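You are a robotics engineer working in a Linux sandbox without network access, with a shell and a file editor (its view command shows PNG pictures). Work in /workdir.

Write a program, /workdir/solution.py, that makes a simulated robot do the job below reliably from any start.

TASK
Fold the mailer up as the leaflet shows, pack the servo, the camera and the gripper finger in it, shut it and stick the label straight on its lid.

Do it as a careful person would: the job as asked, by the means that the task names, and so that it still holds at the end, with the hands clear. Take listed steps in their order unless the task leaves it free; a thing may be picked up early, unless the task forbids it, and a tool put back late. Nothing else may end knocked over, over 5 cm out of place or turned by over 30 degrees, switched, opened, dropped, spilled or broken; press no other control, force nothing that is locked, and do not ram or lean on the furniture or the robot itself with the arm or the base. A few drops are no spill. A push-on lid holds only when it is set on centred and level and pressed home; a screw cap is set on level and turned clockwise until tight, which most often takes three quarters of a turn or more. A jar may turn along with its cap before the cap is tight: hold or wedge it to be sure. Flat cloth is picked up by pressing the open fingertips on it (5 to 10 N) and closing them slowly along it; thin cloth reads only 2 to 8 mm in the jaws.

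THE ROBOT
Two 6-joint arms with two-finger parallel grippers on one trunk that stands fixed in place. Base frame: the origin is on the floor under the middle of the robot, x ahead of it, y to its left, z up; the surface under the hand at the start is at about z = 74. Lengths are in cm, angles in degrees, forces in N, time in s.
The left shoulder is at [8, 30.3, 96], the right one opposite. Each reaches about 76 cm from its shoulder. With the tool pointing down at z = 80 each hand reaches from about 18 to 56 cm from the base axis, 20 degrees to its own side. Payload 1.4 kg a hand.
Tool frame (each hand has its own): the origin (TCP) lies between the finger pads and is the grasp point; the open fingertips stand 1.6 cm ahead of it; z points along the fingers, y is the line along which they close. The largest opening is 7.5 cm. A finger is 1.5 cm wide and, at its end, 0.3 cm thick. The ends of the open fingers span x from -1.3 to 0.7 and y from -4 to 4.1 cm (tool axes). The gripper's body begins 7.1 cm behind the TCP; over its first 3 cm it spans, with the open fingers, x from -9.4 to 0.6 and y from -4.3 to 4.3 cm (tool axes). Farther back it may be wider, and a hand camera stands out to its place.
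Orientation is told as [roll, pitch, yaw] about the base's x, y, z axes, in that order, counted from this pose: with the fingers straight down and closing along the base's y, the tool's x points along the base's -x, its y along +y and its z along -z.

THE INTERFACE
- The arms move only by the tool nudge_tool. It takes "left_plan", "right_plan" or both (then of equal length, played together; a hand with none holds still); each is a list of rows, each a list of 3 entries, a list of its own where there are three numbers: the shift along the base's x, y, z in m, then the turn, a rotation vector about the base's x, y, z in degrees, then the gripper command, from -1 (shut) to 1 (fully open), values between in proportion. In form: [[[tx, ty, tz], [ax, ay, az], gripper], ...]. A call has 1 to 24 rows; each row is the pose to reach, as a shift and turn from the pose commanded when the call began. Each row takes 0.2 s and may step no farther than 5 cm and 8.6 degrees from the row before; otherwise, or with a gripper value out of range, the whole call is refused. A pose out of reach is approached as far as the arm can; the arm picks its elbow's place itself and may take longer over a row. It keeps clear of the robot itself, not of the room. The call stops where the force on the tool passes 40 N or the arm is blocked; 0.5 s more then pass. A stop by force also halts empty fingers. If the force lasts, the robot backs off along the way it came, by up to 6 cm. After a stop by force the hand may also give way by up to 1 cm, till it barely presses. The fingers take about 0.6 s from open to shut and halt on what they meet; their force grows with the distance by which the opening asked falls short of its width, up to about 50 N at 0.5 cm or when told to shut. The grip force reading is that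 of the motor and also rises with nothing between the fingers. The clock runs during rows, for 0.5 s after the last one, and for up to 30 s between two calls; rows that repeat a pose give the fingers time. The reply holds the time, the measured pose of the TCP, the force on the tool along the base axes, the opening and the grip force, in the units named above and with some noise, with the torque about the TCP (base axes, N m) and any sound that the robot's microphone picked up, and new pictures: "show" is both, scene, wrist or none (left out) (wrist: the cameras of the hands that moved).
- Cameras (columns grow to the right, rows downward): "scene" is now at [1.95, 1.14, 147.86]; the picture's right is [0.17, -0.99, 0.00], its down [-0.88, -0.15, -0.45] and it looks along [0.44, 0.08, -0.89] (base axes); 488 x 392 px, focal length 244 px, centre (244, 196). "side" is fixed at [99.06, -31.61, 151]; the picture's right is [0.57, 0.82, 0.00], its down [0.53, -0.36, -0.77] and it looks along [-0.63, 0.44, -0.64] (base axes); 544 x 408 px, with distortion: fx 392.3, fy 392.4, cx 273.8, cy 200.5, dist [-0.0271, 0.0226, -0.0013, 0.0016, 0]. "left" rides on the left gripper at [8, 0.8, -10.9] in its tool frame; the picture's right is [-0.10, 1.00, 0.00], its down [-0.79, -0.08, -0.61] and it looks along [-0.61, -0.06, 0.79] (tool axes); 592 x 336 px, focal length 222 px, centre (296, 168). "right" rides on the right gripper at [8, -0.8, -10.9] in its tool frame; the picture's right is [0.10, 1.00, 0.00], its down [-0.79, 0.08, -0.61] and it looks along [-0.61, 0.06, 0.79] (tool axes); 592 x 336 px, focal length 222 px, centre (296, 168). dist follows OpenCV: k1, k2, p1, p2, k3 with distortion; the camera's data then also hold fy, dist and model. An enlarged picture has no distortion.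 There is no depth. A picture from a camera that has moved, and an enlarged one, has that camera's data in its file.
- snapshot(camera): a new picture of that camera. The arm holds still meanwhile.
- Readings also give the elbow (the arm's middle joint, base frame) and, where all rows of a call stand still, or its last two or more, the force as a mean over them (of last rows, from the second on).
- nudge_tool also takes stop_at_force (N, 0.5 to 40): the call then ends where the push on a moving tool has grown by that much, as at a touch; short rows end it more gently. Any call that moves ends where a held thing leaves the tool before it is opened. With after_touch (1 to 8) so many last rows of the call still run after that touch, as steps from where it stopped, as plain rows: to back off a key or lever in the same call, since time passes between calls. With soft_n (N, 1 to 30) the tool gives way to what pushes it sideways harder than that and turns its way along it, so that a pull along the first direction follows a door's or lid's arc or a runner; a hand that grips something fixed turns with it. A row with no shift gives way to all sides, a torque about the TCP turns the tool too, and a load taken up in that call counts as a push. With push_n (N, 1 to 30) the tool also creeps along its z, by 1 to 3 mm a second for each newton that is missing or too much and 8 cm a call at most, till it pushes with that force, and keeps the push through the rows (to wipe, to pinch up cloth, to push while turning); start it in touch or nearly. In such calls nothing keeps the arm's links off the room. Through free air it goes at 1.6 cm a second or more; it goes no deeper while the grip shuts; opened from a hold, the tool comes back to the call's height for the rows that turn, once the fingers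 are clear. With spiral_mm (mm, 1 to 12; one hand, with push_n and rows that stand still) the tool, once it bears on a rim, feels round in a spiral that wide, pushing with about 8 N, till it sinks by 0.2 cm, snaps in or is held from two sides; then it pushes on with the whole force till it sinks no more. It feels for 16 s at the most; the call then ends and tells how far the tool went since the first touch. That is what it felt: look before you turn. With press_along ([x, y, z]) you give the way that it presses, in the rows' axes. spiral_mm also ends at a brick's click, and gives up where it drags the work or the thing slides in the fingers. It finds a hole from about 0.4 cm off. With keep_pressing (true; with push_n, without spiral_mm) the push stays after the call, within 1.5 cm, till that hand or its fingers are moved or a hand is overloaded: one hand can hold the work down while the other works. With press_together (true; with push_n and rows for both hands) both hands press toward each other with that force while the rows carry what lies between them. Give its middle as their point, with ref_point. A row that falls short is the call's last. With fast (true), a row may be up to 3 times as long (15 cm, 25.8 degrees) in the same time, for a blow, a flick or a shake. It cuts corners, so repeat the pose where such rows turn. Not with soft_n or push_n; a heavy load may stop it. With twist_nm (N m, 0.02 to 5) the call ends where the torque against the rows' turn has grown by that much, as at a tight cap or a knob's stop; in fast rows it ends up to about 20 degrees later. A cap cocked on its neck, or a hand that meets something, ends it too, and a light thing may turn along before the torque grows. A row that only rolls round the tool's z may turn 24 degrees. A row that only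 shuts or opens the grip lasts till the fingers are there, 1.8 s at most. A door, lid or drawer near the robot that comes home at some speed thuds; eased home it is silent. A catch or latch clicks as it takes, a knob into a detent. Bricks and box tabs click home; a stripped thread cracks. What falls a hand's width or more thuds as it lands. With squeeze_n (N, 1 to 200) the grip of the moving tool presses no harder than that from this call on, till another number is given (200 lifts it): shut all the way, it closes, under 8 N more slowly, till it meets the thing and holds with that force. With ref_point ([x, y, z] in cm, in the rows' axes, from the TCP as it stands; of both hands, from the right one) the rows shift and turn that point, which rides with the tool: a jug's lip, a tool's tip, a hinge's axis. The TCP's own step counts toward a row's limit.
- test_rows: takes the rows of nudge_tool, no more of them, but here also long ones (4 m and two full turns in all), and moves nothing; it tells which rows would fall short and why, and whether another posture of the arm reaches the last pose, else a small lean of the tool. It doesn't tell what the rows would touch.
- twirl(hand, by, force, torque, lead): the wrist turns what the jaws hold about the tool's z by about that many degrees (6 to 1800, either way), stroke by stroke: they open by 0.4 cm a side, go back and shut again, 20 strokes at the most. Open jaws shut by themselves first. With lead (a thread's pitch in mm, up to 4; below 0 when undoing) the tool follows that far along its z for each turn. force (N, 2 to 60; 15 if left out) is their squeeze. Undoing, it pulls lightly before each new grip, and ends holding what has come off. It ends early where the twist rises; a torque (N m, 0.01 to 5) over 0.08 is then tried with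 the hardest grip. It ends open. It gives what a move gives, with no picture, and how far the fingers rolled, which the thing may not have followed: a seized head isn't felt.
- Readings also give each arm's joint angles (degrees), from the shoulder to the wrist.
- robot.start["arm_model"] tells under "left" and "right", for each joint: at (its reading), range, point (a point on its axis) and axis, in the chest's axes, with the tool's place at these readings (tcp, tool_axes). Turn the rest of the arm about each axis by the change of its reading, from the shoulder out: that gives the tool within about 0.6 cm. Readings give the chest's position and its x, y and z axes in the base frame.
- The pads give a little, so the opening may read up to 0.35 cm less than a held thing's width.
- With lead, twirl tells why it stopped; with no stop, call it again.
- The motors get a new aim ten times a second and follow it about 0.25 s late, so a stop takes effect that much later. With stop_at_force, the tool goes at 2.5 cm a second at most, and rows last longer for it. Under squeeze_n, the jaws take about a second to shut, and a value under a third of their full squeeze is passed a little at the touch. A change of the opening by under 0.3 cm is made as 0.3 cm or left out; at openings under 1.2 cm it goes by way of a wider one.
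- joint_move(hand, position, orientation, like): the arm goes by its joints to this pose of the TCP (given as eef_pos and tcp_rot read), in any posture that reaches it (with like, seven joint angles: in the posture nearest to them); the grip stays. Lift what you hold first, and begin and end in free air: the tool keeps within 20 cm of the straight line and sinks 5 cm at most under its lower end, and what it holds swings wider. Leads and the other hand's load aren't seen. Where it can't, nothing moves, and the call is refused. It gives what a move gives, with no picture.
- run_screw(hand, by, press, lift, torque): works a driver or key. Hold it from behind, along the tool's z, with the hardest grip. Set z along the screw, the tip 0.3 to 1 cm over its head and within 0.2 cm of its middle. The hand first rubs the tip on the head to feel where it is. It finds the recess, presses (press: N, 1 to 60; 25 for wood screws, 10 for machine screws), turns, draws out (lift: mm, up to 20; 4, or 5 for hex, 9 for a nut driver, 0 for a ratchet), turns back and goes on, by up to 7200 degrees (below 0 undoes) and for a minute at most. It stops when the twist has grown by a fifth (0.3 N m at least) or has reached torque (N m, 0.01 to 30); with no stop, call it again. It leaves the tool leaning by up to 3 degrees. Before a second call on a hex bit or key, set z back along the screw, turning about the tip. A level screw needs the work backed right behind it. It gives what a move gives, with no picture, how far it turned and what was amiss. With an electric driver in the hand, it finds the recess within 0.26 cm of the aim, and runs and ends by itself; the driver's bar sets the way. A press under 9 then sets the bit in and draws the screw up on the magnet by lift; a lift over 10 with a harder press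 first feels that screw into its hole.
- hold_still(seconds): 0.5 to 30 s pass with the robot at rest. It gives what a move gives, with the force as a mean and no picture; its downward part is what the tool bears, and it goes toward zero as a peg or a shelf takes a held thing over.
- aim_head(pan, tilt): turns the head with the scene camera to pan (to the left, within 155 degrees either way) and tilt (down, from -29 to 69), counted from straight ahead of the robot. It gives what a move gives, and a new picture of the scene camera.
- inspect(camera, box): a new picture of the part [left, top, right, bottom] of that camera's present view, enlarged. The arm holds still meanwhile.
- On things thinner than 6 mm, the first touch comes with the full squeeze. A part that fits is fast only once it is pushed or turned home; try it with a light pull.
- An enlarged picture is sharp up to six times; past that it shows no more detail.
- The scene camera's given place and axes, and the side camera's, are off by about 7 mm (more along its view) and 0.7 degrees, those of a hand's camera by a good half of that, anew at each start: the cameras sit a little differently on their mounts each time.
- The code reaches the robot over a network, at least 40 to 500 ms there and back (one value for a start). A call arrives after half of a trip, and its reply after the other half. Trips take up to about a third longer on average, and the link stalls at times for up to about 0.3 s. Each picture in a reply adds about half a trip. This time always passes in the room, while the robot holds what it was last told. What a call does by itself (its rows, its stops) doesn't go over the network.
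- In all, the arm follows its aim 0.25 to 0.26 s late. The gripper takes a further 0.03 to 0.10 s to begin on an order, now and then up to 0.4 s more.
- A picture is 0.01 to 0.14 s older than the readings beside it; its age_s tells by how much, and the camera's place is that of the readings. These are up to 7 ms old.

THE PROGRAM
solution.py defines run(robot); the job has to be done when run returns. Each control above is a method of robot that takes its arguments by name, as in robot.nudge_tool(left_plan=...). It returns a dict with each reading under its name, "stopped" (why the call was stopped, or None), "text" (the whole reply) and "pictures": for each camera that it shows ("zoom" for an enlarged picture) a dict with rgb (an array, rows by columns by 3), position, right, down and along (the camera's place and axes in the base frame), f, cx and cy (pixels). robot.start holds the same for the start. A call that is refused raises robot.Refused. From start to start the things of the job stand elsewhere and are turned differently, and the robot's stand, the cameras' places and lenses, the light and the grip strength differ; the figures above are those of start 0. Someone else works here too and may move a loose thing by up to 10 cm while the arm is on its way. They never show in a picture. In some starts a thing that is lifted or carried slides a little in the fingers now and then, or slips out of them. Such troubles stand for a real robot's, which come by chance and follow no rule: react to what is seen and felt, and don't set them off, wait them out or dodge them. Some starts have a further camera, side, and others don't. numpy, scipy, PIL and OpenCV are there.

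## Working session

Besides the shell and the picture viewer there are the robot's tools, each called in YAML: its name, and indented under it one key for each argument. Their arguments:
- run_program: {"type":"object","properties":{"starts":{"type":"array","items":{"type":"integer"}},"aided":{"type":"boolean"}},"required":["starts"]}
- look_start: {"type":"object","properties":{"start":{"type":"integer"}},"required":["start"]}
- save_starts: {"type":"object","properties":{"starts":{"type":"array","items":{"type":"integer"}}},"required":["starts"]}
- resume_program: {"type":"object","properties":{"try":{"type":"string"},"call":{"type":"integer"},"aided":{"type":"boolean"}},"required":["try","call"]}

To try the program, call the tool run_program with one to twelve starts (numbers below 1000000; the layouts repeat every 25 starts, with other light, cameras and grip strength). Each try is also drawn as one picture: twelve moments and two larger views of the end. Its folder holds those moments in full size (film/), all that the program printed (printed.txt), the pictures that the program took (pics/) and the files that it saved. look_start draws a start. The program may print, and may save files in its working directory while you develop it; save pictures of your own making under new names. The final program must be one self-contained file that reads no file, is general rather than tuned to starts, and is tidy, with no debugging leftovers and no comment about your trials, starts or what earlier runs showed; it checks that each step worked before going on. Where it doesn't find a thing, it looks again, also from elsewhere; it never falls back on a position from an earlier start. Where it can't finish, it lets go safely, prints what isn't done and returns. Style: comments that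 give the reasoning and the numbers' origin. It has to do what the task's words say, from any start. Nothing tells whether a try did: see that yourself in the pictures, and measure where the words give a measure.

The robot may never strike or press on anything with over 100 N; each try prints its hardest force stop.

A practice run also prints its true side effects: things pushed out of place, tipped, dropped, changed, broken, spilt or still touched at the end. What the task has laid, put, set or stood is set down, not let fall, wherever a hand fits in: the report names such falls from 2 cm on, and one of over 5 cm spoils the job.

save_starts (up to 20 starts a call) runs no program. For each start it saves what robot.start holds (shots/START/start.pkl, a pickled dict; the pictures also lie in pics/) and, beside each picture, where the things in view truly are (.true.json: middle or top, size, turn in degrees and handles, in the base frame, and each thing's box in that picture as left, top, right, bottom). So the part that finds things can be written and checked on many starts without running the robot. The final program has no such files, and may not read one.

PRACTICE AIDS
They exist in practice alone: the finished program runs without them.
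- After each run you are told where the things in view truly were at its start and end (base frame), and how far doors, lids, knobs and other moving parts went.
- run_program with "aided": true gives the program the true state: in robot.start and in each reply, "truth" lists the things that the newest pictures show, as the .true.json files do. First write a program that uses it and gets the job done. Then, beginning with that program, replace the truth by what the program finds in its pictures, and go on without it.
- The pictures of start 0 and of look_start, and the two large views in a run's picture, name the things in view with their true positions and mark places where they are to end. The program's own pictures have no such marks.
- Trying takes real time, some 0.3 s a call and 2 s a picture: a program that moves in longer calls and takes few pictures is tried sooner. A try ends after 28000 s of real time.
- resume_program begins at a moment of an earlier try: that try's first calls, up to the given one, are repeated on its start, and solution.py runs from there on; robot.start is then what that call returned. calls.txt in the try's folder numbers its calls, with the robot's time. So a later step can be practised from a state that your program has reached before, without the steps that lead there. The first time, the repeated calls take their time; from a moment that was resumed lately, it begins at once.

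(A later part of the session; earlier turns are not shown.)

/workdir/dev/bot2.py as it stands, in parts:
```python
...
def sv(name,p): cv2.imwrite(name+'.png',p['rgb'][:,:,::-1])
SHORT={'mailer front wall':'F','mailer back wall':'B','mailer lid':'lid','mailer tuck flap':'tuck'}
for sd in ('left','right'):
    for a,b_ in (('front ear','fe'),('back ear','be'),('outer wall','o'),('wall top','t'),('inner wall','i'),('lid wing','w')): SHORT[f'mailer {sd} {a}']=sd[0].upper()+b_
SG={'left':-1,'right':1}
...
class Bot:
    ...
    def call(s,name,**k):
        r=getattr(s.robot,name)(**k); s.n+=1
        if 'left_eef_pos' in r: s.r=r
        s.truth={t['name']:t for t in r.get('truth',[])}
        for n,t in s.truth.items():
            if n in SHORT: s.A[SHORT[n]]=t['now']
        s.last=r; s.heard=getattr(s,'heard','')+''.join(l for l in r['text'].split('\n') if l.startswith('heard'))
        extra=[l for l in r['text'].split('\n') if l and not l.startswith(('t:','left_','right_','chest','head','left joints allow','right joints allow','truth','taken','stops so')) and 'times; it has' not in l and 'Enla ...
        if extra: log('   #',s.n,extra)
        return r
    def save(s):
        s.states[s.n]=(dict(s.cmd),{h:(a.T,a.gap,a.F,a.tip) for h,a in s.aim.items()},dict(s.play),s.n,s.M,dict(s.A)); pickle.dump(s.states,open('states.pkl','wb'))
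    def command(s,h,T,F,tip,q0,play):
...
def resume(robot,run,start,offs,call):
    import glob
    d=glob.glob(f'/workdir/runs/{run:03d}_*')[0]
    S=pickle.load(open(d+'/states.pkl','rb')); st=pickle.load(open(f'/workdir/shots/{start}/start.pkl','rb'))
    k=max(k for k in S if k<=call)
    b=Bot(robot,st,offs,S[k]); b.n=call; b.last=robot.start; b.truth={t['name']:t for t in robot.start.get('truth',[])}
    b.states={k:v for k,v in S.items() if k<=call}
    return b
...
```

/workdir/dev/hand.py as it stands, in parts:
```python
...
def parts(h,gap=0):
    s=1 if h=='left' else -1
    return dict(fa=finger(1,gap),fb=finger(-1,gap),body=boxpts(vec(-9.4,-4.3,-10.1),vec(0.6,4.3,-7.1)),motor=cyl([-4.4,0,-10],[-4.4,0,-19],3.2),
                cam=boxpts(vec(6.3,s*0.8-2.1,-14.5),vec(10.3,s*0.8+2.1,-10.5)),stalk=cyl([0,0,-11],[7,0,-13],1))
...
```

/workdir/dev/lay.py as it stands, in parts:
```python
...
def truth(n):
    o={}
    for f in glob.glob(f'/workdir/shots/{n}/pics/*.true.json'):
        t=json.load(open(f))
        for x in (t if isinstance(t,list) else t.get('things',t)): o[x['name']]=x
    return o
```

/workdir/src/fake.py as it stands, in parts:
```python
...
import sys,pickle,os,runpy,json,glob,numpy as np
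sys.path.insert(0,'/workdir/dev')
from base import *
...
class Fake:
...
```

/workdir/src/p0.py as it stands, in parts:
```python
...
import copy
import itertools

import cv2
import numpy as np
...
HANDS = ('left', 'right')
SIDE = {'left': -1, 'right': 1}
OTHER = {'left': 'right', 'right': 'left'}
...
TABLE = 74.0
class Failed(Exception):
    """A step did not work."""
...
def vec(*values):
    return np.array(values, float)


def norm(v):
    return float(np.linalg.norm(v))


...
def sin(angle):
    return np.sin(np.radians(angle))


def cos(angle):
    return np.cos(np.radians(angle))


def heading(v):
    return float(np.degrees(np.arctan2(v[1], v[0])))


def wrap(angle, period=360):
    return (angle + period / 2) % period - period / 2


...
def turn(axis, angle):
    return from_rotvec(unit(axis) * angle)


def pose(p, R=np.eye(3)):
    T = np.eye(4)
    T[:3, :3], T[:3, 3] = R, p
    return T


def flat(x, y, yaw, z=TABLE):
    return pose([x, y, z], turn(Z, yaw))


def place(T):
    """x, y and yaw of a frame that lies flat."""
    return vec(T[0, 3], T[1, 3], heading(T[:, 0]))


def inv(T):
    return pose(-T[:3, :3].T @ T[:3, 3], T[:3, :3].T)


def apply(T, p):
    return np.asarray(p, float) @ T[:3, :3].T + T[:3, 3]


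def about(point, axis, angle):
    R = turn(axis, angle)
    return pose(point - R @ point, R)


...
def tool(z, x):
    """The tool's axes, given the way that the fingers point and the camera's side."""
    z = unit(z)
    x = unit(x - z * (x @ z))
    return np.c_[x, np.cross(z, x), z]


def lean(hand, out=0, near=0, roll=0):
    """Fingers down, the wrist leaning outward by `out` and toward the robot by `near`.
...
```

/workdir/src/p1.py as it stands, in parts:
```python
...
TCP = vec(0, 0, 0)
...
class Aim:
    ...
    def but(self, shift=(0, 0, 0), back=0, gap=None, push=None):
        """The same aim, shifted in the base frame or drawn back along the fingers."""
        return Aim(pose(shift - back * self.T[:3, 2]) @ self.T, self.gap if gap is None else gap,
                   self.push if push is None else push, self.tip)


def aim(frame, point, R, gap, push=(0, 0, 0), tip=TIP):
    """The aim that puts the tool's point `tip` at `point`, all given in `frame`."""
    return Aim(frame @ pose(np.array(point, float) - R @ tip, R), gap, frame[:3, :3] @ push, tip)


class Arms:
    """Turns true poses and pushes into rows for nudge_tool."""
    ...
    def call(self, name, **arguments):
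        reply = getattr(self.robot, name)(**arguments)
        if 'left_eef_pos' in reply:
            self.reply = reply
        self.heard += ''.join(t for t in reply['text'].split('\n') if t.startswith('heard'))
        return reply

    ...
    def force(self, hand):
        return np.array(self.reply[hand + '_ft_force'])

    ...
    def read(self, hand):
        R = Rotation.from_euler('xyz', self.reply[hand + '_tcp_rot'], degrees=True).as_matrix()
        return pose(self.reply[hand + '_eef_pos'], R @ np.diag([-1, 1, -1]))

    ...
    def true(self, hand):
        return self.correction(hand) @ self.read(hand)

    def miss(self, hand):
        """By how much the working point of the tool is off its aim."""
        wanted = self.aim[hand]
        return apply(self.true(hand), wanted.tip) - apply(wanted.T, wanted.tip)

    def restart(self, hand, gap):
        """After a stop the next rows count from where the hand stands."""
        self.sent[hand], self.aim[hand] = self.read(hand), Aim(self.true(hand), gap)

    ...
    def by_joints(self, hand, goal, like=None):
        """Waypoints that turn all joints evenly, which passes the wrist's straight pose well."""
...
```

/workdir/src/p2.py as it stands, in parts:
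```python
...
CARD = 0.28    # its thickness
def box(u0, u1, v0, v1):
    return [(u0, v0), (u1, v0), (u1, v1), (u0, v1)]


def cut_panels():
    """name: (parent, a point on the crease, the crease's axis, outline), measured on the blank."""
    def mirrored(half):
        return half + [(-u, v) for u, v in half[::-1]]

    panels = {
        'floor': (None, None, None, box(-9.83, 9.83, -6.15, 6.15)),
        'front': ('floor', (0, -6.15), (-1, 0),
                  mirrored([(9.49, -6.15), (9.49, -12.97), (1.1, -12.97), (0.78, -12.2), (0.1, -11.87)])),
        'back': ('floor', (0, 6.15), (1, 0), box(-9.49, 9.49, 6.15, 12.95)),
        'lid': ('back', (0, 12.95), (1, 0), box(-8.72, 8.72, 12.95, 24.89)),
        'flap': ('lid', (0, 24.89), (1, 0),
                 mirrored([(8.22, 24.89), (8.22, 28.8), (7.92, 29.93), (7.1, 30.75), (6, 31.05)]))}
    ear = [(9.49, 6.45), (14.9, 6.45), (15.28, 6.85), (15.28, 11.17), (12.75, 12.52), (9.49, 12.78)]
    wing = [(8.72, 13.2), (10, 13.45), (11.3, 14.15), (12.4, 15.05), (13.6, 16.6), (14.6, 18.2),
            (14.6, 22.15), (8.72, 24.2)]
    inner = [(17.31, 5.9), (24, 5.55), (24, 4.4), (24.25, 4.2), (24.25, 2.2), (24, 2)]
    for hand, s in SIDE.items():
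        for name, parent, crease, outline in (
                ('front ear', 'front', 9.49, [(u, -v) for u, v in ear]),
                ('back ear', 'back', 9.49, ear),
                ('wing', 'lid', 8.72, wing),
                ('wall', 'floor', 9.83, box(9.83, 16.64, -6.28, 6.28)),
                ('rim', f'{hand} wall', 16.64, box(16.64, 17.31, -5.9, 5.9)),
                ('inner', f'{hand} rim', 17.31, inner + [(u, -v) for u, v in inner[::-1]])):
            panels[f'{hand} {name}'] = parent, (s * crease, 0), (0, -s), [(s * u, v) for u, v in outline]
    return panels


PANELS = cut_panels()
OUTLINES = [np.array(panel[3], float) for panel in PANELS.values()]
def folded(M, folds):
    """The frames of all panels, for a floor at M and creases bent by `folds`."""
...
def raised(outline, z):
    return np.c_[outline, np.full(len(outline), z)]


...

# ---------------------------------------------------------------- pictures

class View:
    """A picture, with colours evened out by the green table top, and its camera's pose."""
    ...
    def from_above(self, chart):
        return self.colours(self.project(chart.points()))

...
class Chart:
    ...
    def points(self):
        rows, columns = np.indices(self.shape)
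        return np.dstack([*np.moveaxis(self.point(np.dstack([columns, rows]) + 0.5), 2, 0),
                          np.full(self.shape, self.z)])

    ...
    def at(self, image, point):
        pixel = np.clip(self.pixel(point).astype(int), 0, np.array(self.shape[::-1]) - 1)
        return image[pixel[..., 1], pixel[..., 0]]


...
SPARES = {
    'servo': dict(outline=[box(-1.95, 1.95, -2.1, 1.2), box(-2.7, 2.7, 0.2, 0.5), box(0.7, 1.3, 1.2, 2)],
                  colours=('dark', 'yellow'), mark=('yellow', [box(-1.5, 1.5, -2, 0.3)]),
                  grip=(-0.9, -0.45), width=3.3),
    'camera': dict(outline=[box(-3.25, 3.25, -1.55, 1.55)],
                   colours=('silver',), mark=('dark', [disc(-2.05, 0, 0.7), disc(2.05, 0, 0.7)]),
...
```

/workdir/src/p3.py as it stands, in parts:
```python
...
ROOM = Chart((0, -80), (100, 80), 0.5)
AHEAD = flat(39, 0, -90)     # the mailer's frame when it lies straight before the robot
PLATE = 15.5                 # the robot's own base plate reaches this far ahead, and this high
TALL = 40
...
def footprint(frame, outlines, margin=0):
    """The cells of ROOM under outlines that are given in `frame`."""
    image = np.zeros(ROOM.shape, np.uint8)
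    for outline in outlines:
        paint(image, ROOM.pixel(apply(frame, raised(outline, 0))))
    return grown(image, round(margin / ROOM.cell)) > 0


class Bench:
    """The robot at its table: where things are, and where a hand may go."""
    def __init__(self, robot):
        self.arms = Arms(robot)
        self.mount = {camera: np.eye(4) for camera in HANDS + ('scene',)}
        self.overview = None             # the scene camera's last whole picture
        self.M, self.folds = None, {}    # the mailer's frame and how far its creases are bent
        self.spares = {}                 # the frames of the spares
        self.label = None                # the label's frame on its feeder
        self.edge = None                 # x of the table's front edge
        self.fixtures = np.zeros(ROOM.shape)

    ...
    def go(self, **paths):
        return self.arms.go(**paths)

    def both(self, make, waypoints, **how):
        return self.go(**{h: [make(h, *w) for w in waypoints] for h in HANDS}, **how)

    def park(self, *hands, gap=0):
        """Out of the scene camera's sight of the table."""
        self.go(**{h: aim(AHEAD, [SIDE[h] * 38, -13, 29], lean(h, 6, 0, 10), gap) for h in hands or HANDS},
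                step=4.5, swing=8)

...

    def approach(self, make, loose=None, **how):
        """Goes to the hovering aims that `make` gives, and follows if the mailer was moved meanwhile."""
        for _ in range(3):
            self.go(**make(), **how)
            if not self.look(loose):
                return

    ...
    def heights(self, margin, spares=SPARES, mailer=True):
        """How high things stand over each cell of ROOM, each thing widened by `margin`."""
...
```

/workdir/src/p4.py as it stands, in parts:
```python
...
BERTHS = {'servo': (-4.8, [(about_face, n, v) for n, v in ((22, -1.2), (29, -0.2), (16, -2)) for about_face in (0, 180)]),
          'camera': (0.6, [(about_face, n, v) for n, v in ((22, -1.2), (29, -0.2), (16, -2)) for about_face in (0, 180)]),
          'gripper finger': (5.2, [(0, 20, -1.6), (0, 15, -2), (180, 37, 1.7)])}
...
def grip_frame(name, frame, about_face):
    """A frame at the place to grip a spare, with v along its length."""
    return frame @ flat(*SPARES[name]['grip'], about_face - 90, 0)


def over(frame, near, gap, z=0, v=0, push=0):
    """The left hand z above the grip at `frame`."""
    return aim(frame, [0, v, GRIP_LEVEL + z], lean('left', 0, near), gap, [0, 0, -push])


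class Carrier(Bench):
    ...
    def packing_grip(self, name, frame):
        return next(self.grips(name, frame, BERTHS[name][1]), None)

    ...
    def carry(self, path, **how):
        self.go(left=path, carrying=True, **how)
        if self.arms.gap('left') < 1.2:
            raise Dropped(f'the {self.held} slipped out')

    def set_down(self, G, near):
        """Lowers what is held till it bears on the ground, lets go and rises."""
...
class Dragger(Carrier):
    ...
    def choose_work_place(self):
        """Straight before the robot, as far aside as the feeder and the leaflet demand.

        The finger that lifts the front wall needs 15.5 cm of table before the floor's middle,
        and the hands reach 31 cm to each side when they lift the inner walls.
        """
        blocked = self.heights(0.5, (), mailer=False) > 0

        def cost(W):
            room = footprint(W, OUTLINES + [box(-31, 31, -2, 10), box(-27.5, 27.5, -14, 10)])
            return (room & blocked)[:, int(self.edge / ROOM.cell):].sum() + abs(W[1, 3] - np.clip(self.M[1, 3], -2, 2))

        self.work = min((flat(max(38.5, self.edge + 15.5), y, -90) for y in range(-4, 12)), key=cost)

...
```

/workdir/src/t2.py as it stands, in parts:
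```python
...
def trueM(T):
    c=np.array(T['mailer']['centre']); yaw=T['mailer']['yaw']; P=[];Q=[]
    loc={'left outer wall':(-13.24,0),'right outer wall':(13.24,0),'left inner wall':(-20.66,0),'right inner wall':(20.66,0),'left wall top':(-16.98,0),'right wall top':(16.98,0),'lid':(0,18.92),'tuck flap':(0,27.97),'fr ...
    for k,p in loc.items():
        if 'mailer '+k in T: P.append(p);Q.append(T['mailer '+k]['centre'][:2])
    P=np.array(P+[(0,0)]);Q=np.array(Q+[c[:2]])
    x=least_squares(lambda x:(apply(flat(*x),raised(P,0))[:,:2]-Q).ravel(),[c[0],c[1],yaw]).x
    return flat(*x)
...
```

```bash
cd /workdir; cut -c1-200 runs/052_start9/log.txt | head -10; echo; cut -c1-190 runs/057_start9/log.txt | head -42
```

```text
168 astride  l[-13.2   5.9  14.9] e[-0.1 -0.3 -0.2] F[-0.  1.  0.] g3.46 r[13.1  6.  14.7] e[ 0.  -0.2 -0.4] F[-0. -1.  0.] g3.46 lid=-1 Lbe=89.5 Lo=89.6 Lt=90.5 Li=88.9 Ro=89.6 Rt=86.7 Ri=92.7 Rw=-1.
169 pinch  l[-13.2   5.8  14.9] e[-0.1 -0.3 -0.2] F[-1.  1.  2.] g0.21 r[13.1  6.1 14.6] e[ 0.  -0.1 -0.5] F[ 1. -1.  0.] g0.21 Lbe=89.6 Lo=89.6 Lt=90.5 Li=88.9 Ro=89.6 Rt=86.7 Ri=92.7 Rw=1.1 M=[38.9,
170 wing35  l[-12.4   2.7  14.7] e[-0.1 -0.9 -0.4] F[-1.  1.  3.] g0.21 r[12.5  3.4 14.7] e[ 0.1 -0.3 -0.4] F[-0.  1. -0.] g0.21 lid=3.9 Lbe=89.5 Lo=89.6 Lt=90.5 Li=88.9 Lw=32.4 Ro=89.6 Rt=86.7 Ri=92.
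171 wing70  l[-10.3   1.3  14.7] e[-0.1 -0.7 -0.4] F[-2. -3.  2.] g0.21 r[10.4  1.9 14.8] e[ 0.1 -0.2 -0.3] F[ 1. -1.  1.] g0.21 lid=3.3 Lbe=89.5 Lo=89.6 Lt=90.5 Li=88.9 Lw=67.9 Ro=89.6 Rt=86.7 Ri=92.
172 wing94  l[-8.4  1.3 14.8] e[ 0.  -0.5 -0.3] F[-1. -2.  2.] g0.21 r[ 8.6  1.6 14.7] e[ 0.2 -0.2 -0.4] F[ 2. -2.  1.] g0.21 lid=4.9 Lo=89.6 Lt=90.5 Li=88.9 Lw=92.4 Ro=89.6 Rt=86.7 Ri=92.7 Rw=93.8 M=
173 lid15  l[-8.4 -0.6 13.4] e[-0.  -0.4 -0.3] F[-0. -0.  4.] g0.21 r[ 8.5 -0.5 13.5] e[ 0.1 -0.3 -0.2] F[0. 0. 1.] g0.21 lid=14 Lo=89.6 Lt=90.4 Li=89 Lw=93.5 Rfe=89.6 Ro=89.6 Rt=86.6 Ri=92.8 Rw=93 M=
174 lid25  l[-8.4 -1.6 12. ] e[-0.  -0.3 -0.4] F[-0. -1.  4.] g0.21 r[ 8.6 -1.5 12.2] e[ 0.1 -0.3 -0.3] F[-0.  0.  4.] g0.21 Lfe=89.5 Lo=89.6 Lt=90.3 Li=89.1 Lw=94.1 Rfe=89.6 Ro=89.6 Rt=86.6 Ri=92.8 R
175 lid30  l[-8.4 -2.  11.4] e[-0.  -0.2 -0.4] F[-0. -1.  4.] g0.21 r[ 8.5 -2.  11.5] e[ 0.1 -0.2 -0.3] F[1. 2. 3.] g0.21 Lfe=89.5 Lo=89.6 Lt=90.3 Li=89.1 Lw=94.5 Rfe=89.6 Ro=89.6 Rt=86.6 Ri=92.8 Rw=9
176 lid38  l[-8.4 -2.6 10.2] e[ 0.  -0.3 -0.4] F[-2. -0.  4.] g0.21 r[ 8.6 -2.6 10.4] e[ 0.2 -0.2 -0.3] F[0. 1. 1.] g0.21 Lfe=89.5 Lo=89.6 Lt=90.3 Li=89.1 Lw=94.4 Rfe=89.6 Ro=89.6 Rt=86.5 Ri=92.8 Rw=9
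178 open  l[-8.8 -2.6 10.3] e[-0.1 -0.2 -0.4] F[-0.  0.  1.] g1.52 r[ 8.9 -2.7 10.3] e[ 0.3 -0.3 -0.4] F[-0.  0.  2.] g1.52 Lfe=89.5 Lo=89.6 Lt=90.3 Li=89.1 Lw=84.3 Rfe=89.5 Ro=89.6 Rt=86.5 Ri=92.8 Rw

179 free  l[-8.5 -2.6 10.1] e[-0.  -0.3 -0.6] F[-1.  0.  5.] g0.21 r[ 8.8 -5.9 11.3] e[ 0.1 -0.4 -0.4] F[-1.  1. -1.] g1.51 lid=37.5 Lw=93.4 Rw=87.6 M=[44.0, -0.1, 74.1],-91.0,0
181 beside  l[-8.5 -2.6 10.1] e[-0.  -0.3 -0.6] F[0. 1. 5.] g0.21 r[14.3 -3.6 18.9] e[-0.  -0.2 -0.3] F[ 0. -2.  1.] g3.01 lid=37.5 Lw=93.3 Rw=87.6 M=[44.0, -0.1, 74.1],-91.0,0
182 astride  l[-8.5 -2.6 10.1] e[-0.  -0.3 -0.6] F[1. 0. 5.] g0.21 r[ 8.4 -3.5 18.8] e[ 0.1 -0.  -0.4] F[ 1. -2.  2.] g3.01 lid=37.5 Lw=93.3 Rw=87.6 M=[44.0, -0.1, 74.1],-91.0,0
183 pinch  l[-8.6 -2.6 10.1] e[-0.1 -0.3 -0.6] F[ 0. -1.  6.] g0.21 r[ 8.4 -3.2 18.8] e[ 0.1  0.2 -0.4] F[-1.  2.  3.] g0.25 lid=37.6 tuck=0.5 Lw=91.6 Rw=87.7 M=[44.2, -0.3, 74.3],-89.0,1
186 free  l[-9.1 -5.7 11.2] e[-0.3 -0.3 -0.4] F[-1.  1. -1.] g1.51 r[ 8.4 -3.2 18.9] e[ 0.1  0.2 -0.3] F[-0.  0.  3.] g0.23 lid=37.8 Lw=87.6 Rw=87.7 M=[44.2, -0.4, 74.4],-89.0,1
187 behind  l[1.1 7.  4.2] e[ 0.1  0.2 -0.3] F[ 2.  5. -1.] g0.00 r[ 8.4 -3.3 19. ] e[ 0.1  0.1 -0.2] F[1. 0. 2.] g0.23 lid=37.5 Lw=87.6 Rw=87.6 M=[44.0, -0.4, 74.3],-88.0,1
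188 flap22  l[0.8 6.2 4.2] e[-0.2 -0.6 -0.3] F[ 0.  3. -0.] g0.00 r[ 8.5 -5.  17.6] e[ 0.2 -0.3 -0.2] F[ 1. -2.  3.] g0.22 lid=40.1 tuck=17.1 Lw=87.9 Rw=87.9 M=[43.4, -0.3, 74.4],-87.0,1
189 flap50  l[0.7 6.1 4.8] e[-0.3 -0.6  0.3] F[-2. -4.  1.] g0.00 r[ 8.5 -5.7 15.8] e[ 0.2 -0.2  0.1] F[1. 0. 2.] g0.22 lid=42.6 tuck=43.8 Lw=88.1 Rw=88.1 M=[43.7, -0.1, 74.5],-86.0,2
190 flap75  l[1.  6.8 5. ] e[-0.   0.   0.5] F[-1. -2.  1.] g0.00 r[ 8.3 -5.5 13.8] e[ 0.  -0.4 -0.4] F[ 0. -0.  1.] g0.23 lid=48.8 tuck=63.1 Lw=88.2 Rw=88.2 M=[44.3, 0.1, 74.7],-85.0,3
191 flap104  l[1.2 7.  5.1] e[0.2 0.3 0.6] F[-1.  0.  0.] g0.00 r[ 8.2 -4.  13. ] e[-0.1 -0.1  0.2] F[ 1. -1.  0.] g0.22 lid=48.5 tuck=93.9 Lw=88.2 Rw=88.2 M=[44.4, -0.2, 74.8],-86.0,3
192 flap75  l[1.1 7.1 4.4] e[ 0.1  0.3 -0.1] F[-0.  2.  1.] g0.00 r[ 8.1 -4.4 14.7] e[-0.2  0.4  0.1] F[-0. -1.  1.] g0.22 lid=43.3 tuck=69.2 Lw=88.1 Rw=88.1 M=[44.2, 0.1, 74.5],-86.0,2
193 flap52  l[1.  6.8 3.8] e[-0.   0.  -0.7] F[1. 4. 0.] g0.00 r[ 8.2 -4.6 16.7] e[-0.1  0.2  0.3] F[-0. -1.  0.] g0.22 lid=37.8 tuck=49.3 Rw=87.7 M=[43.7, 0.2, 74.5],-86.0,2
194 open  l[0.8 6.7 3.9] e[-0.2 -0.4 -0.6] F[-1. -2. -0.] g0.00 r[ 8.3 -4.7 16.8] e[ 0.  -0.1  0.1] F[1. 1. 0.] g2.52 lid=33.4 tuck=47.5 Lw=86.8 Rw=87.1 M=[43.6, 0.3, 74.1],-86.0,0
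195 free  l[0.8 6.7 3.9] e[-0.2 -0.4 -0.6] F[-0. -1.  0.] g0.00 r[14.3 -4.7 16.6] e[ 0.  -0.1 -0.1] F[-0.  1. -1.] g2.52 lid=33.4 Lw=86.8 Rw=87.1 M=[43.6, 0.3, 74.1],-86.0,0
198 over  l[0.9 6.7 3.9] e[-0.1 -0.4 -0.6] F[ 0. -2.  1.] g0.00 r[ 1.9 -3.9 20.6] e[ 0.1 -0.3 -0.4] F[ 1. -1. -1.] g7.50 lid=36.3 tuck=47.3 Lw=87.3 Rw=87.5 M=[42.4, -2.3, 74.1],-98.0,0
199 pic 1 None lid=36.3 tuck=47.3 Lw=87.3 Rw=87.5 M=[42.4, -2.3, 74.1],-98.0,0
200 tuck50 40  l[1.  6.7 4.3] e[-0.  -0.  -0.2] F[0. 1. 0.] g0.00 r[ 1.3 -3.2 17.2] e[ 0.3 -0.4  0.2] F[ 0. -1.  2.] g7.50 lid=36.3 tuck=57.4 Lw=87.3 Rw=87.5 M=[42.4, -2.3, 74.1],-98.0,0
201 tuck65 42  l[1.  6.6 4.3] e[-0.  -0.1 -0.2] F[ 0.  3. -2.] g0.00 r[ 1.2 -3.1 15.2] e[ 0.2 -0.1 -0.1] F[ 1. -1.  2.] g7.50 lid=39.3 tuck=75.9 Lw=87.8 Rw=87.8 M=[42.6, -2.2, 74.1],-98.0,0
202 tuck80 44  l[1.  6.6 4.6] e[-0.  -0.2  0.1] F[-1.  2. -1.] g0.00 r[ 1.2 -3.1 13.4] e[ 0.2 -0.1 -0.2] F[ 0. -1.  2.] g6.91 lid=44.8 tuck=86.6 Lw=88.1 Rw=88.1 M=[43.1, -2.2, 74.1],-98.0,0
203 tuck95 46  l[1.1 6.8 4.8] e[0.1 0.  0.3] F[1. 2. 0.] g0.00 r[ 1.5 -3.1 12.4] e[ 0.5 -0.1 -0.2] F[ 1. -2.  3.] g5.92 lid=49.5 tuck=98.6 Lw=88.3 Rw=88.3 M=[43.5, -2.3, 74.1],-96.0,0
204 tuck108 48  l[1.1 6.8 4.8] e[0.1 0.1 0.3] F[-1.  2.  2.] g0.00 r[ 1.  -2.7 11.7] e[ 0.   0.1 -0.2] F[-2.  0.  1.] g4.92 lid=48.3 tuck=115.8 Lw=88.2 Rw=88.2 M=[43.7, -2.4, 74.1],-95.0,0
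205 tuck118 51  l[1.1 6.9 4.8] e[0.1 0.1 0.3] F[-1.  0.  0.] g0.00 r[ 0.9 -2.4 11.5] e[-0.1  0.2  0.1] F[-1. -0.  1.] g4.36 lid=48.7 tuck=124.9 Lw=88.2 Rw=88.2 M=[43.9, -2.3, 74.1],-93.0,0
206 tuck118 58  l[1.1 6.9 4.8] e[0.1 0.1 0.3] F[1. 2. 1.] g0.00 r[ 0.8 -2.7 10.8] e[-0.2  0.3  0.4] F[-0. -1.  4.] g4.01 lid=53.5 tuck=128 Lw=88.3 Rw=88.3 M=[43.9, -2.3, 74.1],-93.0,0
207 tuck116 64  l[1.2 7.  4.6] e[0.2 0.2 0.1] F[1. 4. 1.] g0.00 r[ 0.7 -3.1 10.3] e[-0.3  0.4  0.6] F[-0. -0.  4.] g3.87 lid=57.9 tuck=127.2 Lw=88.4 Rw=88.4 M=[43.9, -2.3, 74.1],-93.0,0
208 tuck112 70  l[1.1 7.  4.6] e[0.1 0.2 0.1] F[1. 5. 0.] g0.00 r[ 0.8 -3.6  9.3] e[-0.2  0.3  0.2] F[-0. -2.  3.] g3.62 lid=66.4 tuck=122.6 Lw=88.6 Rw=88.6 M=[43.8, -2.3, 74.1],-93.0,0
209 pic 2 None lid=66.4 tuck=122.6 Lw=88.6 Rw=88.6 M=[43.8, -2.3, 74.1],-93.0,0
210 let  l[0.9 7.1 4.2] e[-0.1 -0.2 -0.3] F[-1. -2. -0.] g0.00 r[ 0.9 -4.2  9.5] e[-0.1 -0.1  0.1] F[ 0. -1.  0.] g4.72 lid=64.7 tuck=106.7 Lw=88.6 Rw=88.6 M=[43.7, -2.5, 74.1],-92.0,0
211 up  l[0.9 7.1 4.2] e[-0.1 -0.2 -0.3] F[-1. -2.  0.] g0.00 r[ 1.8 -6.9 12. ] e[-0.1 -0.2 -0.3] F[-1.  2.  0.] g5.00 lid=64.1 tuck=105 Lw=88.6 Rw=88.6 M=[43.8, -2.5, 74.1],-92.0,0
212 over  l[0.9 7.1 4.2] e[-0.1 -0.2 -0.3] F[-1. -1.  1.] g0.00 r[ 1.2 -3.4 11.8] e[ 0.2 -0.4 -0.2] F[-1.  0.  1.] g0.00 lid=64.1 tuck=105 Lw=88.6 Rw=88.6 M=[43.8, -2.5, 74.1],-92.0,0
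213 shut72  l[0.9 7.1 4.2] e[-0.1 -0.1 -0.3] F[-1. -2.  1.] g0.00 r[ 1.1 -3.6 10.3] e[ 0.1 -0.3  0.1] F[-0.  0.  3.] g0.00 lid=71.6 tuck=102.8 Lw=88.7 Rw=88.7 M=[43.8, -2.5, 74.1],-92.0,0
214 shut80  l[0.9 7.1 4.2] e[-0.1 -0.1 -0.3] F[-2. -2. -1.] g0.00 r[ 1.1 -4.2  8.3] e[ 0.1 -0.5 -0.5] F[-0.  1.  3.] g0.00 lid=83.1 tuck=96 Lw=89 Rw=89 M=[43.7, -2.5, 74.1],-92.0,0
215 shut88  l[0.9 7.1 4.2] e[-0.1 -0.1 -0.3] F[-0. -2.  0.] g0.00 r[ 1.3 -4.5  6.9] e[ 0.3 -0.8 -0.6] F[-0.  0.  7.] g0.00 lid=91.1 tuck=88.6 Lw=88.3 M=[43.5, -2.8, 74.1],-92.0,0
216 shut90  l[0.9 7.1 4.2] e[-0.1 -0.1 -0.3] F[ 0. -2.  1.] g0.00 r[ 1.4 -4.6  6.7] e[ 0.4 -0.8 -0.4] F[ 0.  0. 15.] g0.00 lid=91.1 tuck=88.5 Lw=88.3 M=[43.5, -2.8, 74.1],-92.0,0
217 shut90  l[0.9 7.1 4.2] e[-0.1 -0.1 -0.3] F[-0. -1.  1.] g0.00 r[ 1.5 -4.9  6.5] e[ 0.5 -1.1 -0.7] F[ 1.  0. 22.] g0.00 lid=91.1 tuck=88.5 Lw=88.3 M=[43.5, -2.8, 74.1],-92.0,0
218 up  l[-5.3  8.1  8.4] e[-0.3 -0.2 -0.6] F[-0.  0. -0.] g0.00 r[ 1.  -4.1 13.1] e[-0.  -0.3 -0. ] F[ 1.  1. -2.] g0.00 lid=91.1 tuck=88.5 Lw=88.3 M=[43.5, -2.8, 74.1],-92.0,0
219 aside  l[-19.2  -4.   16.9] e[-0.2 -0.  -0.1] F[ 1.  1. -0.] g2.00 r[19.1 -4.2 17. ] e[ 0.1 -0.2 -0. ] F[-1. -1. -1.] g2.00 lid=91.1 Lw=88.3 Rw=88.5 M=[43.5, -2.8, 74.1],-92.0,0
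220 pic 3 None lid=91.1 Lw=88.3 Rw=88.5 M=[43.5, -2.8, 74.1],-92.0,0
221 wait  l[-19.2  -4.1  16.8] e[-0.2 -0.1 -0.2] F[-0.  1.  1.] g2.00 r[19.2 -4.3 17. ] e[ 0.2 -0.3 -0. ] F[0. 1. 1.] g2.00 lid=91.1 Lw=88.3 Rw=88.5 M=[43.5, -2.8, 74.1],-92.0,0
222 pic 4 None lid=91.1 Lw=88.3 Rw=88.5 M=[43.5, -2.8, 74.1],-92.0,0
```

```bash
cd /workdir/src; cat > p5.py <<'E'


# ---------------------------------------------------------------- folding

# A crease springs back to a little over half of the angle that it was bent by, and takes
# 2 to 4 N at a panel's edge. The pushes below are these forces along the panel's arc.
PALM = vec(0.6, 0, -7.1)    # where the gripper's body meets the root of the fingers


def each(part, value):
    return {f'{h} {part}': value for h in HANDS}


class Folder(Dragger):
    """Folds the blank into an open box."""

    def pinch(self, hand, goal, least=0.1):
        """Shuts the fingers and checks that there is card between them; card reads 0.2."""
        self.go(**{hand: goal}, hold=2)
        self.check_grip(hand, least)

    def check_grip(self, hand, least=0.1):
        if self.arms.gap(hand) < least:
            raise Failed(f'the {hand} hand has no card between its fingers')

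    def check_bent(self, least, *names):
        for name in names:
            if self.folds[name] < least:
                raise Failed(f'the {name} stands at only {self.folds[name]:.0f} degrees')

    def check_follows(self, *hands, most=2.2):
        for hand in hands:
            if norm(self.arms.miss(hand)) > most:
                raise Failed(f'the {hand} hand is held up')

    def side_of_finger(self, hand, u, v, z, push=(0, 0), gap=2, out=8):
        """The inner finger's tip at u to this hand's side, pushing (inward, upward)."""
        s, R = SIDE[hand], lean(hand, out)
        return self.at([s * u, v, z], R, gap, [-s * push[0], 0, push[1]], vec(0, s * np.sign(R[0, 1]) * gap / 2, 1.6))

    def bend_inner_walls(self):
        """Squeezes the blank between its two ends, so that friction lifts them, and bends them to 43 degrees.

        No finger gets under flat card. While both ends are held the blank is set on its place.
        """
        def edge(h, u, z, push=(0, 0)):
            return self.side_of_finger(h, u, 0, z, push)

        def arc(angle):
            across = min(3.5, angle / 8)
            push = 11 * cos(angle) + across * sin(angle), -11 * sin(angle) + across * cos(angle)
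            return 17 + 6.6 * cos(angle), 6.8 * sin(angle), push

        loose = each('inner', (0, 60))
        self.approach(lambda: {h: [edge(h, 25.4, 12), edge(h, 25.4, 3)] for h in HANDS}, loose, step=4.5)
        if min(self.folds[name] for name in loose) < 33:
            self.both(edge, [(25.4, 1.2)])
            self.both(edge, [(25.4, 0, (0, -2.5))], step=0.4)
            self.both(edge, [(23.9, 0, (2, -2.5)), (23.6, 0, (11, -2))], step=0.5, ramp=1.5)
            self.both(edge, map(arc, range(3, 22, 3)), step=0.5)
            self.M = self.work
            self.both(edge, [arc(21)], step=1, swing=2)
            self.both(edge, map(arc, (24, 27, 30, 34, 38, 42, 46, 50, 55, 60)), step=0.5)
            self.both(edge, [(21, 5.6, (2, 0)), (23, 5), (25, 6)], step=1)
            self.folds.update(each('inner', 43))
        self.both(edge, [(25, 10)])
        self.look(loose)
        self.check_bent(28, *loose)

    def fold_back_ears(self):
        """Lifts both back ears by friction, then gets under them and lays them over on the back wall."""
        def edge(h, u, z, push=(0, 0), gap=2, out=8):
            return self.side_of_finger(h, u, 9, z, push, gap, out)

        def arc(angle):
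            push = np.interp(angle, [0, 15, 25, 40], [7.5, 7.5, 5.5, 3.5]), np.interp(angle, [0, 6, 30], [-1, 0.3, 0.5])
            return 9.49 + 5.6 * cos(angle), 5.8 * sin(angle), push

        def behind(angle, push):
            return (9.49 + 4.3 * cos(angle) + 0.5 * sin(angle), 0.14 + 4.3 * sin(angle) - 0.5 * cos(angle),
                    (push * sin(angle), push * cos(angle)), 0, np.interp(angle, [45, 110], [8, 20]))

        loose = each('back ear', (0, 110))
        self.approach(lambda: {h: [edge(h, 17, 11)] for h in HANDS}, loose)
        if min(self.folds[name] for name in loose) < 70:
            self.both(edge, [(16.6, 1.2)])
            self.both(edge, [(16.6, 0, (0, -2.5))], step=0.4)
            self.both(edge, [(15.3, 0, (2, -2.5)), (15.1, 0, (7.5, -2))], step=0.5, ramp=1.5)
            self.both(edge, map(arc, (3, 6, 9, 12, 15, 18, 21, 25, 30, 35, 40)), step=0.5)
            self.both(edge, [(15, 3.5, (0.5, 0)), (17, 3)], step=1)
            self.both(edge, [(16.5, 3, (0, 0), 0), (16.3, 0.3, (0, 0), 0)], step=1.5)
            self.both(edge, [(15, 0.4, (1.5, 0), 0), (14.4, 1.3, (2, 0.3), 0), (13.3, 2.4, (1.8, 0.5), 0),
                             (11.8, 3.6, (1.8, 0.4), 0)], step=0.7)
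            self.both(edge, [behind(a, 2 + (a - 90) / 160) for a in (90, 110, 130, 150, 162, 172)], step=1, hold=2)
            self.both(edge, [behind(a, f) for a, f in ((160, 2), (140, 1.3), (120, 0.7), (100, 0), (80, 0))]
                      + [(13, 11, (0, 0), 0), (20, 12, (0, 0), 0)], step=2)
            self.folds.update(each('back ear', 90))
            self.look(loose)
        self.check_bent(70, *loose)

    def raise_front_wall(self):
        """The left hand presses the floor down; the right one lifts the front wall and bends it far over."""
        def holder(z=CARD, push=(0, 0, 0)):
            return self.at([-2.5, 3, z], lean('left', 30), 0, push)

        def edge(v, z, push=(0, 0), gap=2):
            R = lean('right', 0, 7, 90)
            return self.at([2.2, v, z], R, gap, [0, *push], vec(0, -np.sign(R[1, 1]) * gap / 2, 1.6))

        def arc(angle):
            return edge(-6.15 - 6.65 * cos(angle), 6.8 * sin(angle),
                        (np.interp(angle, [0, 15, 25], [14, 14, 11]), np.interp(angle, [0, 10, 20], [-1, 0.5, 1])))

        def behind(angle, push):
            normal = vec(0, sin(angle), cos(angle))
            point = vec(np.interp(angle, [60, 110], [2.2, 4.5]), -6.15 - 5.6 * cos(angle), 0.14 + 5.6 * sin(angle))
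            R = lean('right', np.interp(angle, [60, 110], [0, 25]), np.interp(angle, [60, 150], [7, 3]), 90)
            return self.at(point - 0.45 * normal, R, 0, push * normal)

        def against(path, **how):
            """The holder leans against most of the push, or its soft arm would give way."""
            self.go(right=path, left=[holder().but(push=-26 * Z - 0.8 * a.push * [1, 1, 0]) for a in path], **how)

        loose = {'front': (0, 90)}
        self.approach(lambda: dict(left=[holder(10)], right=[edge(-13, 12)]), loose)
        if self.folds['front'] < 60:
            self.go(left=holder(1.5), right=[edge(-14.2, 8), edge(-14.2, 1.2)])
            self.go(left=[holder(CARD, -2 * Z), holder(CARD, -26 * Z)], right=edge(-14.2, 0, (0, -2.5)), step=0.5, ramp=3)
            if self.folds['front'] < 15:
                against([edge(-13, 0, (2, -2.5)), edge(-12.8, 0, (14, -2))], step=0.5, ramp=1.5)
                against([arc(a) for a in range(3, 25, 3)], step=0.5)
                against([edge(-12.8, 2.2, (1, 0)), edge(-14.2, 2)], step=1, ramp=3)
            # The wall now stands a centimetre off the table, and the fingers take it lower down.
            against([edge(-13.8, 2, gap=0), edge(-13.7, 0, (0, -1), 0)], step=1)
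            against([edge(-13, 0, (3, -1), 0), edge(-12.7, 0.9, (5, 0.5), 0), edge(-11.7, 2.5, (4.5, 1.5), 0),
                     edge(-10.4, 3.8, (4, 1.5), 0)], step=0.7)
            against([behind(a, np.interp(a, [65, 135, 150], [3.3, 4.5, 9])) for a in (65, 90, 115, 135, 148)],
                    step=1.2, hold=2)
            against([behind(a, f) for a, f in ((135, 3), (110, 1.5), (85, 0), (65, 0))], step=2)
            self.folds['front'] = 78
        self.go(right=self.at([9, -10, 12], lean('right', 20, 5, 90), 0), left=[holder(), holder(10)], ramp=5)
        self.look(loose)
        self.check_bent(60, 'front')
        self.folds['front'] = 78

    def fold_front_ear(self, hand):
        """The other hand holds the front wall while this one swings its ear round against it."""
        other, s, name = OTHER[hand], SIDE[hand], f'{hand} front ear'
        tilt = 90 - 79

        def clamp(gap, push=(0, 0, 0)):
            point = vec(-s * 6, -6.15 - 5.3 * sin(tilt), 0.14 + 5.3 * cos(tilt))
            return self.at(point, lean(other, 22, tilt, 90), gap, push, TCP)

        def behind(angle, push=0, off=0.9):
            wall = self.M @ about(vec(0, -6.15, 0.14), U, tilt)
            along, normal = vec(s * cos(angle), sin(angle), 0), vec(-s * sin(angle), cos(angle), 0)
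            R = lean(hand, np.interp(angle, [0, 90, 170], [32, 30, 20]), np.interp(angle, [0, 90, 160], [0, -5, -10]),
                     np.interp(angle, [60, 140], [90, 0]))
            return aim(wall, vec(s * 9.49, -6.15, 3.6) + 4 * along - off * normal, R, 0, push * normal)

        def against(path, **how):
            self.go(**{hand: path, other: [clamp(0).but(push=-13 * Z - 0.8 * a.push * [1, 1, 0]) for a in path]}, **how)

        self.approach(lambda: {other: [clamp(4.5).but(back=7)], hand: [behind(-3, off=2.2).but(back=10)]})
        self.go(**{other: clamp(4.5)})
        self.pinch(other, clamp(0))
        # Meanwhile the box goes back to where the hands reach all of it, with 4 cm of table before it.
        self.M = flat(max(38.5, self.edge + 10.2), self.work[1, 3], -90)
        self.go(**{other: clamp(0), hand: behind(-3, off=2.2).but(back=10)}, step=1.2, swing=2, hold=1)
        self.go(**{other: clamp(0, -13 * Z)}, ramp=3, trim=0.6)
        self.look()
        against([behind(-3, off=2.2).but(back=7), behind(-3, off=2.2)])
        against([behind(a, np.interp(a, [-3, 12, 170], [0, 2, 2.5])) for a in range(0, 169, 12)], step=1.5, hold=2)
        self.check_follows(hand)
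        against([behind(a, f) for a, f in ((165, 2), (150, 1.5), (135, 1), (120, 0.6), (105, 0), (90, 0))], step=2)
        self.folds[name] = 92
        self.go(**{hand: [behind(90, off=1.4), behind(90, off=1.4).but(back=9)], other: clamp(0)}, ramp=4)
        self.go(**{other: clamp(2.5)}, hold=1)
        self.go(**{other: clamp(2.5).but(back=7)})

    def back_ear(self, hand, wall, attitude, gap, push=0):
        """Astride a back ear, with the back wall at the angle `wall`; at attitude 90 along the wall's normal."""
        frame = self.M @ about(vec(0, 6.15, 0.14), U, wall)
        return aim(frame, [SIDE[hand] * 9.45, 9.5, 4.3], lean(hand, 0, attitude - 90), gap, tip=TCP).but(push=-push * Z)

    def raise_back_wall(self):
        """Raises the back wall by its ears, the right hand halfway and the left one fully; the left holds on."""
        def take(hand, wall, attitude):
            self.go(**{hand: self.back_ear(hand, wall, attitude, 3.5)})
            self.pinch(hand, self.back_ear(hand, wall, attitude, 0))

        def hover(hand, wall, attitude):
            return self.back_ear(hand, wall, attitude + 8, 3.5).but(back=5)

        aside = {h: self.at([SIDE[h] * 19, -3, 14], lean(h, 15, 15), 3.5) for h in HANDS}
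        self.go(**aside, step=4)
        self.look({'back': (0, 70)})
        if self.folds['back'] < 25:
            start, half = self.folds['back'], 42
            # Farther from the robot, the hand must lean to reach.
            attitude = 90 + np.clip(2.5 * (self.M[0, 3] - 39) + 0.6 * self.M[1, 3], 0, 14)
            self.approach(lambda: dict(right=hover('right', start, attitude)))
            take('right', start, attitude)
            self.go(right=[self.back_ear('right', a, attitude, 0, 4) for a in np.linspace(start, half, 6)[1:]], step=1.5)
            self.folds['back'] = half
            self.go(left=hover('left', half, 47))
            take('left', half, 47)
            self.go(right=self.back_ear('right', half, attitude, 3), left=self.back_ear('left', half, 47, 0, 4), hold=1)
            self.go(right=[self.back_ear('right', half, 70, 3.5).but(back=6), aside['right']])
        else:
            half = self.folds['back']
            self.go(left=hover('left', half, 47))
            take('left', half, 47)
        self.go(left=[self.back_ear('left', a, 47, 0, 5) for a in np.linspace(half, 92, 6)[1:]], step=1.5)
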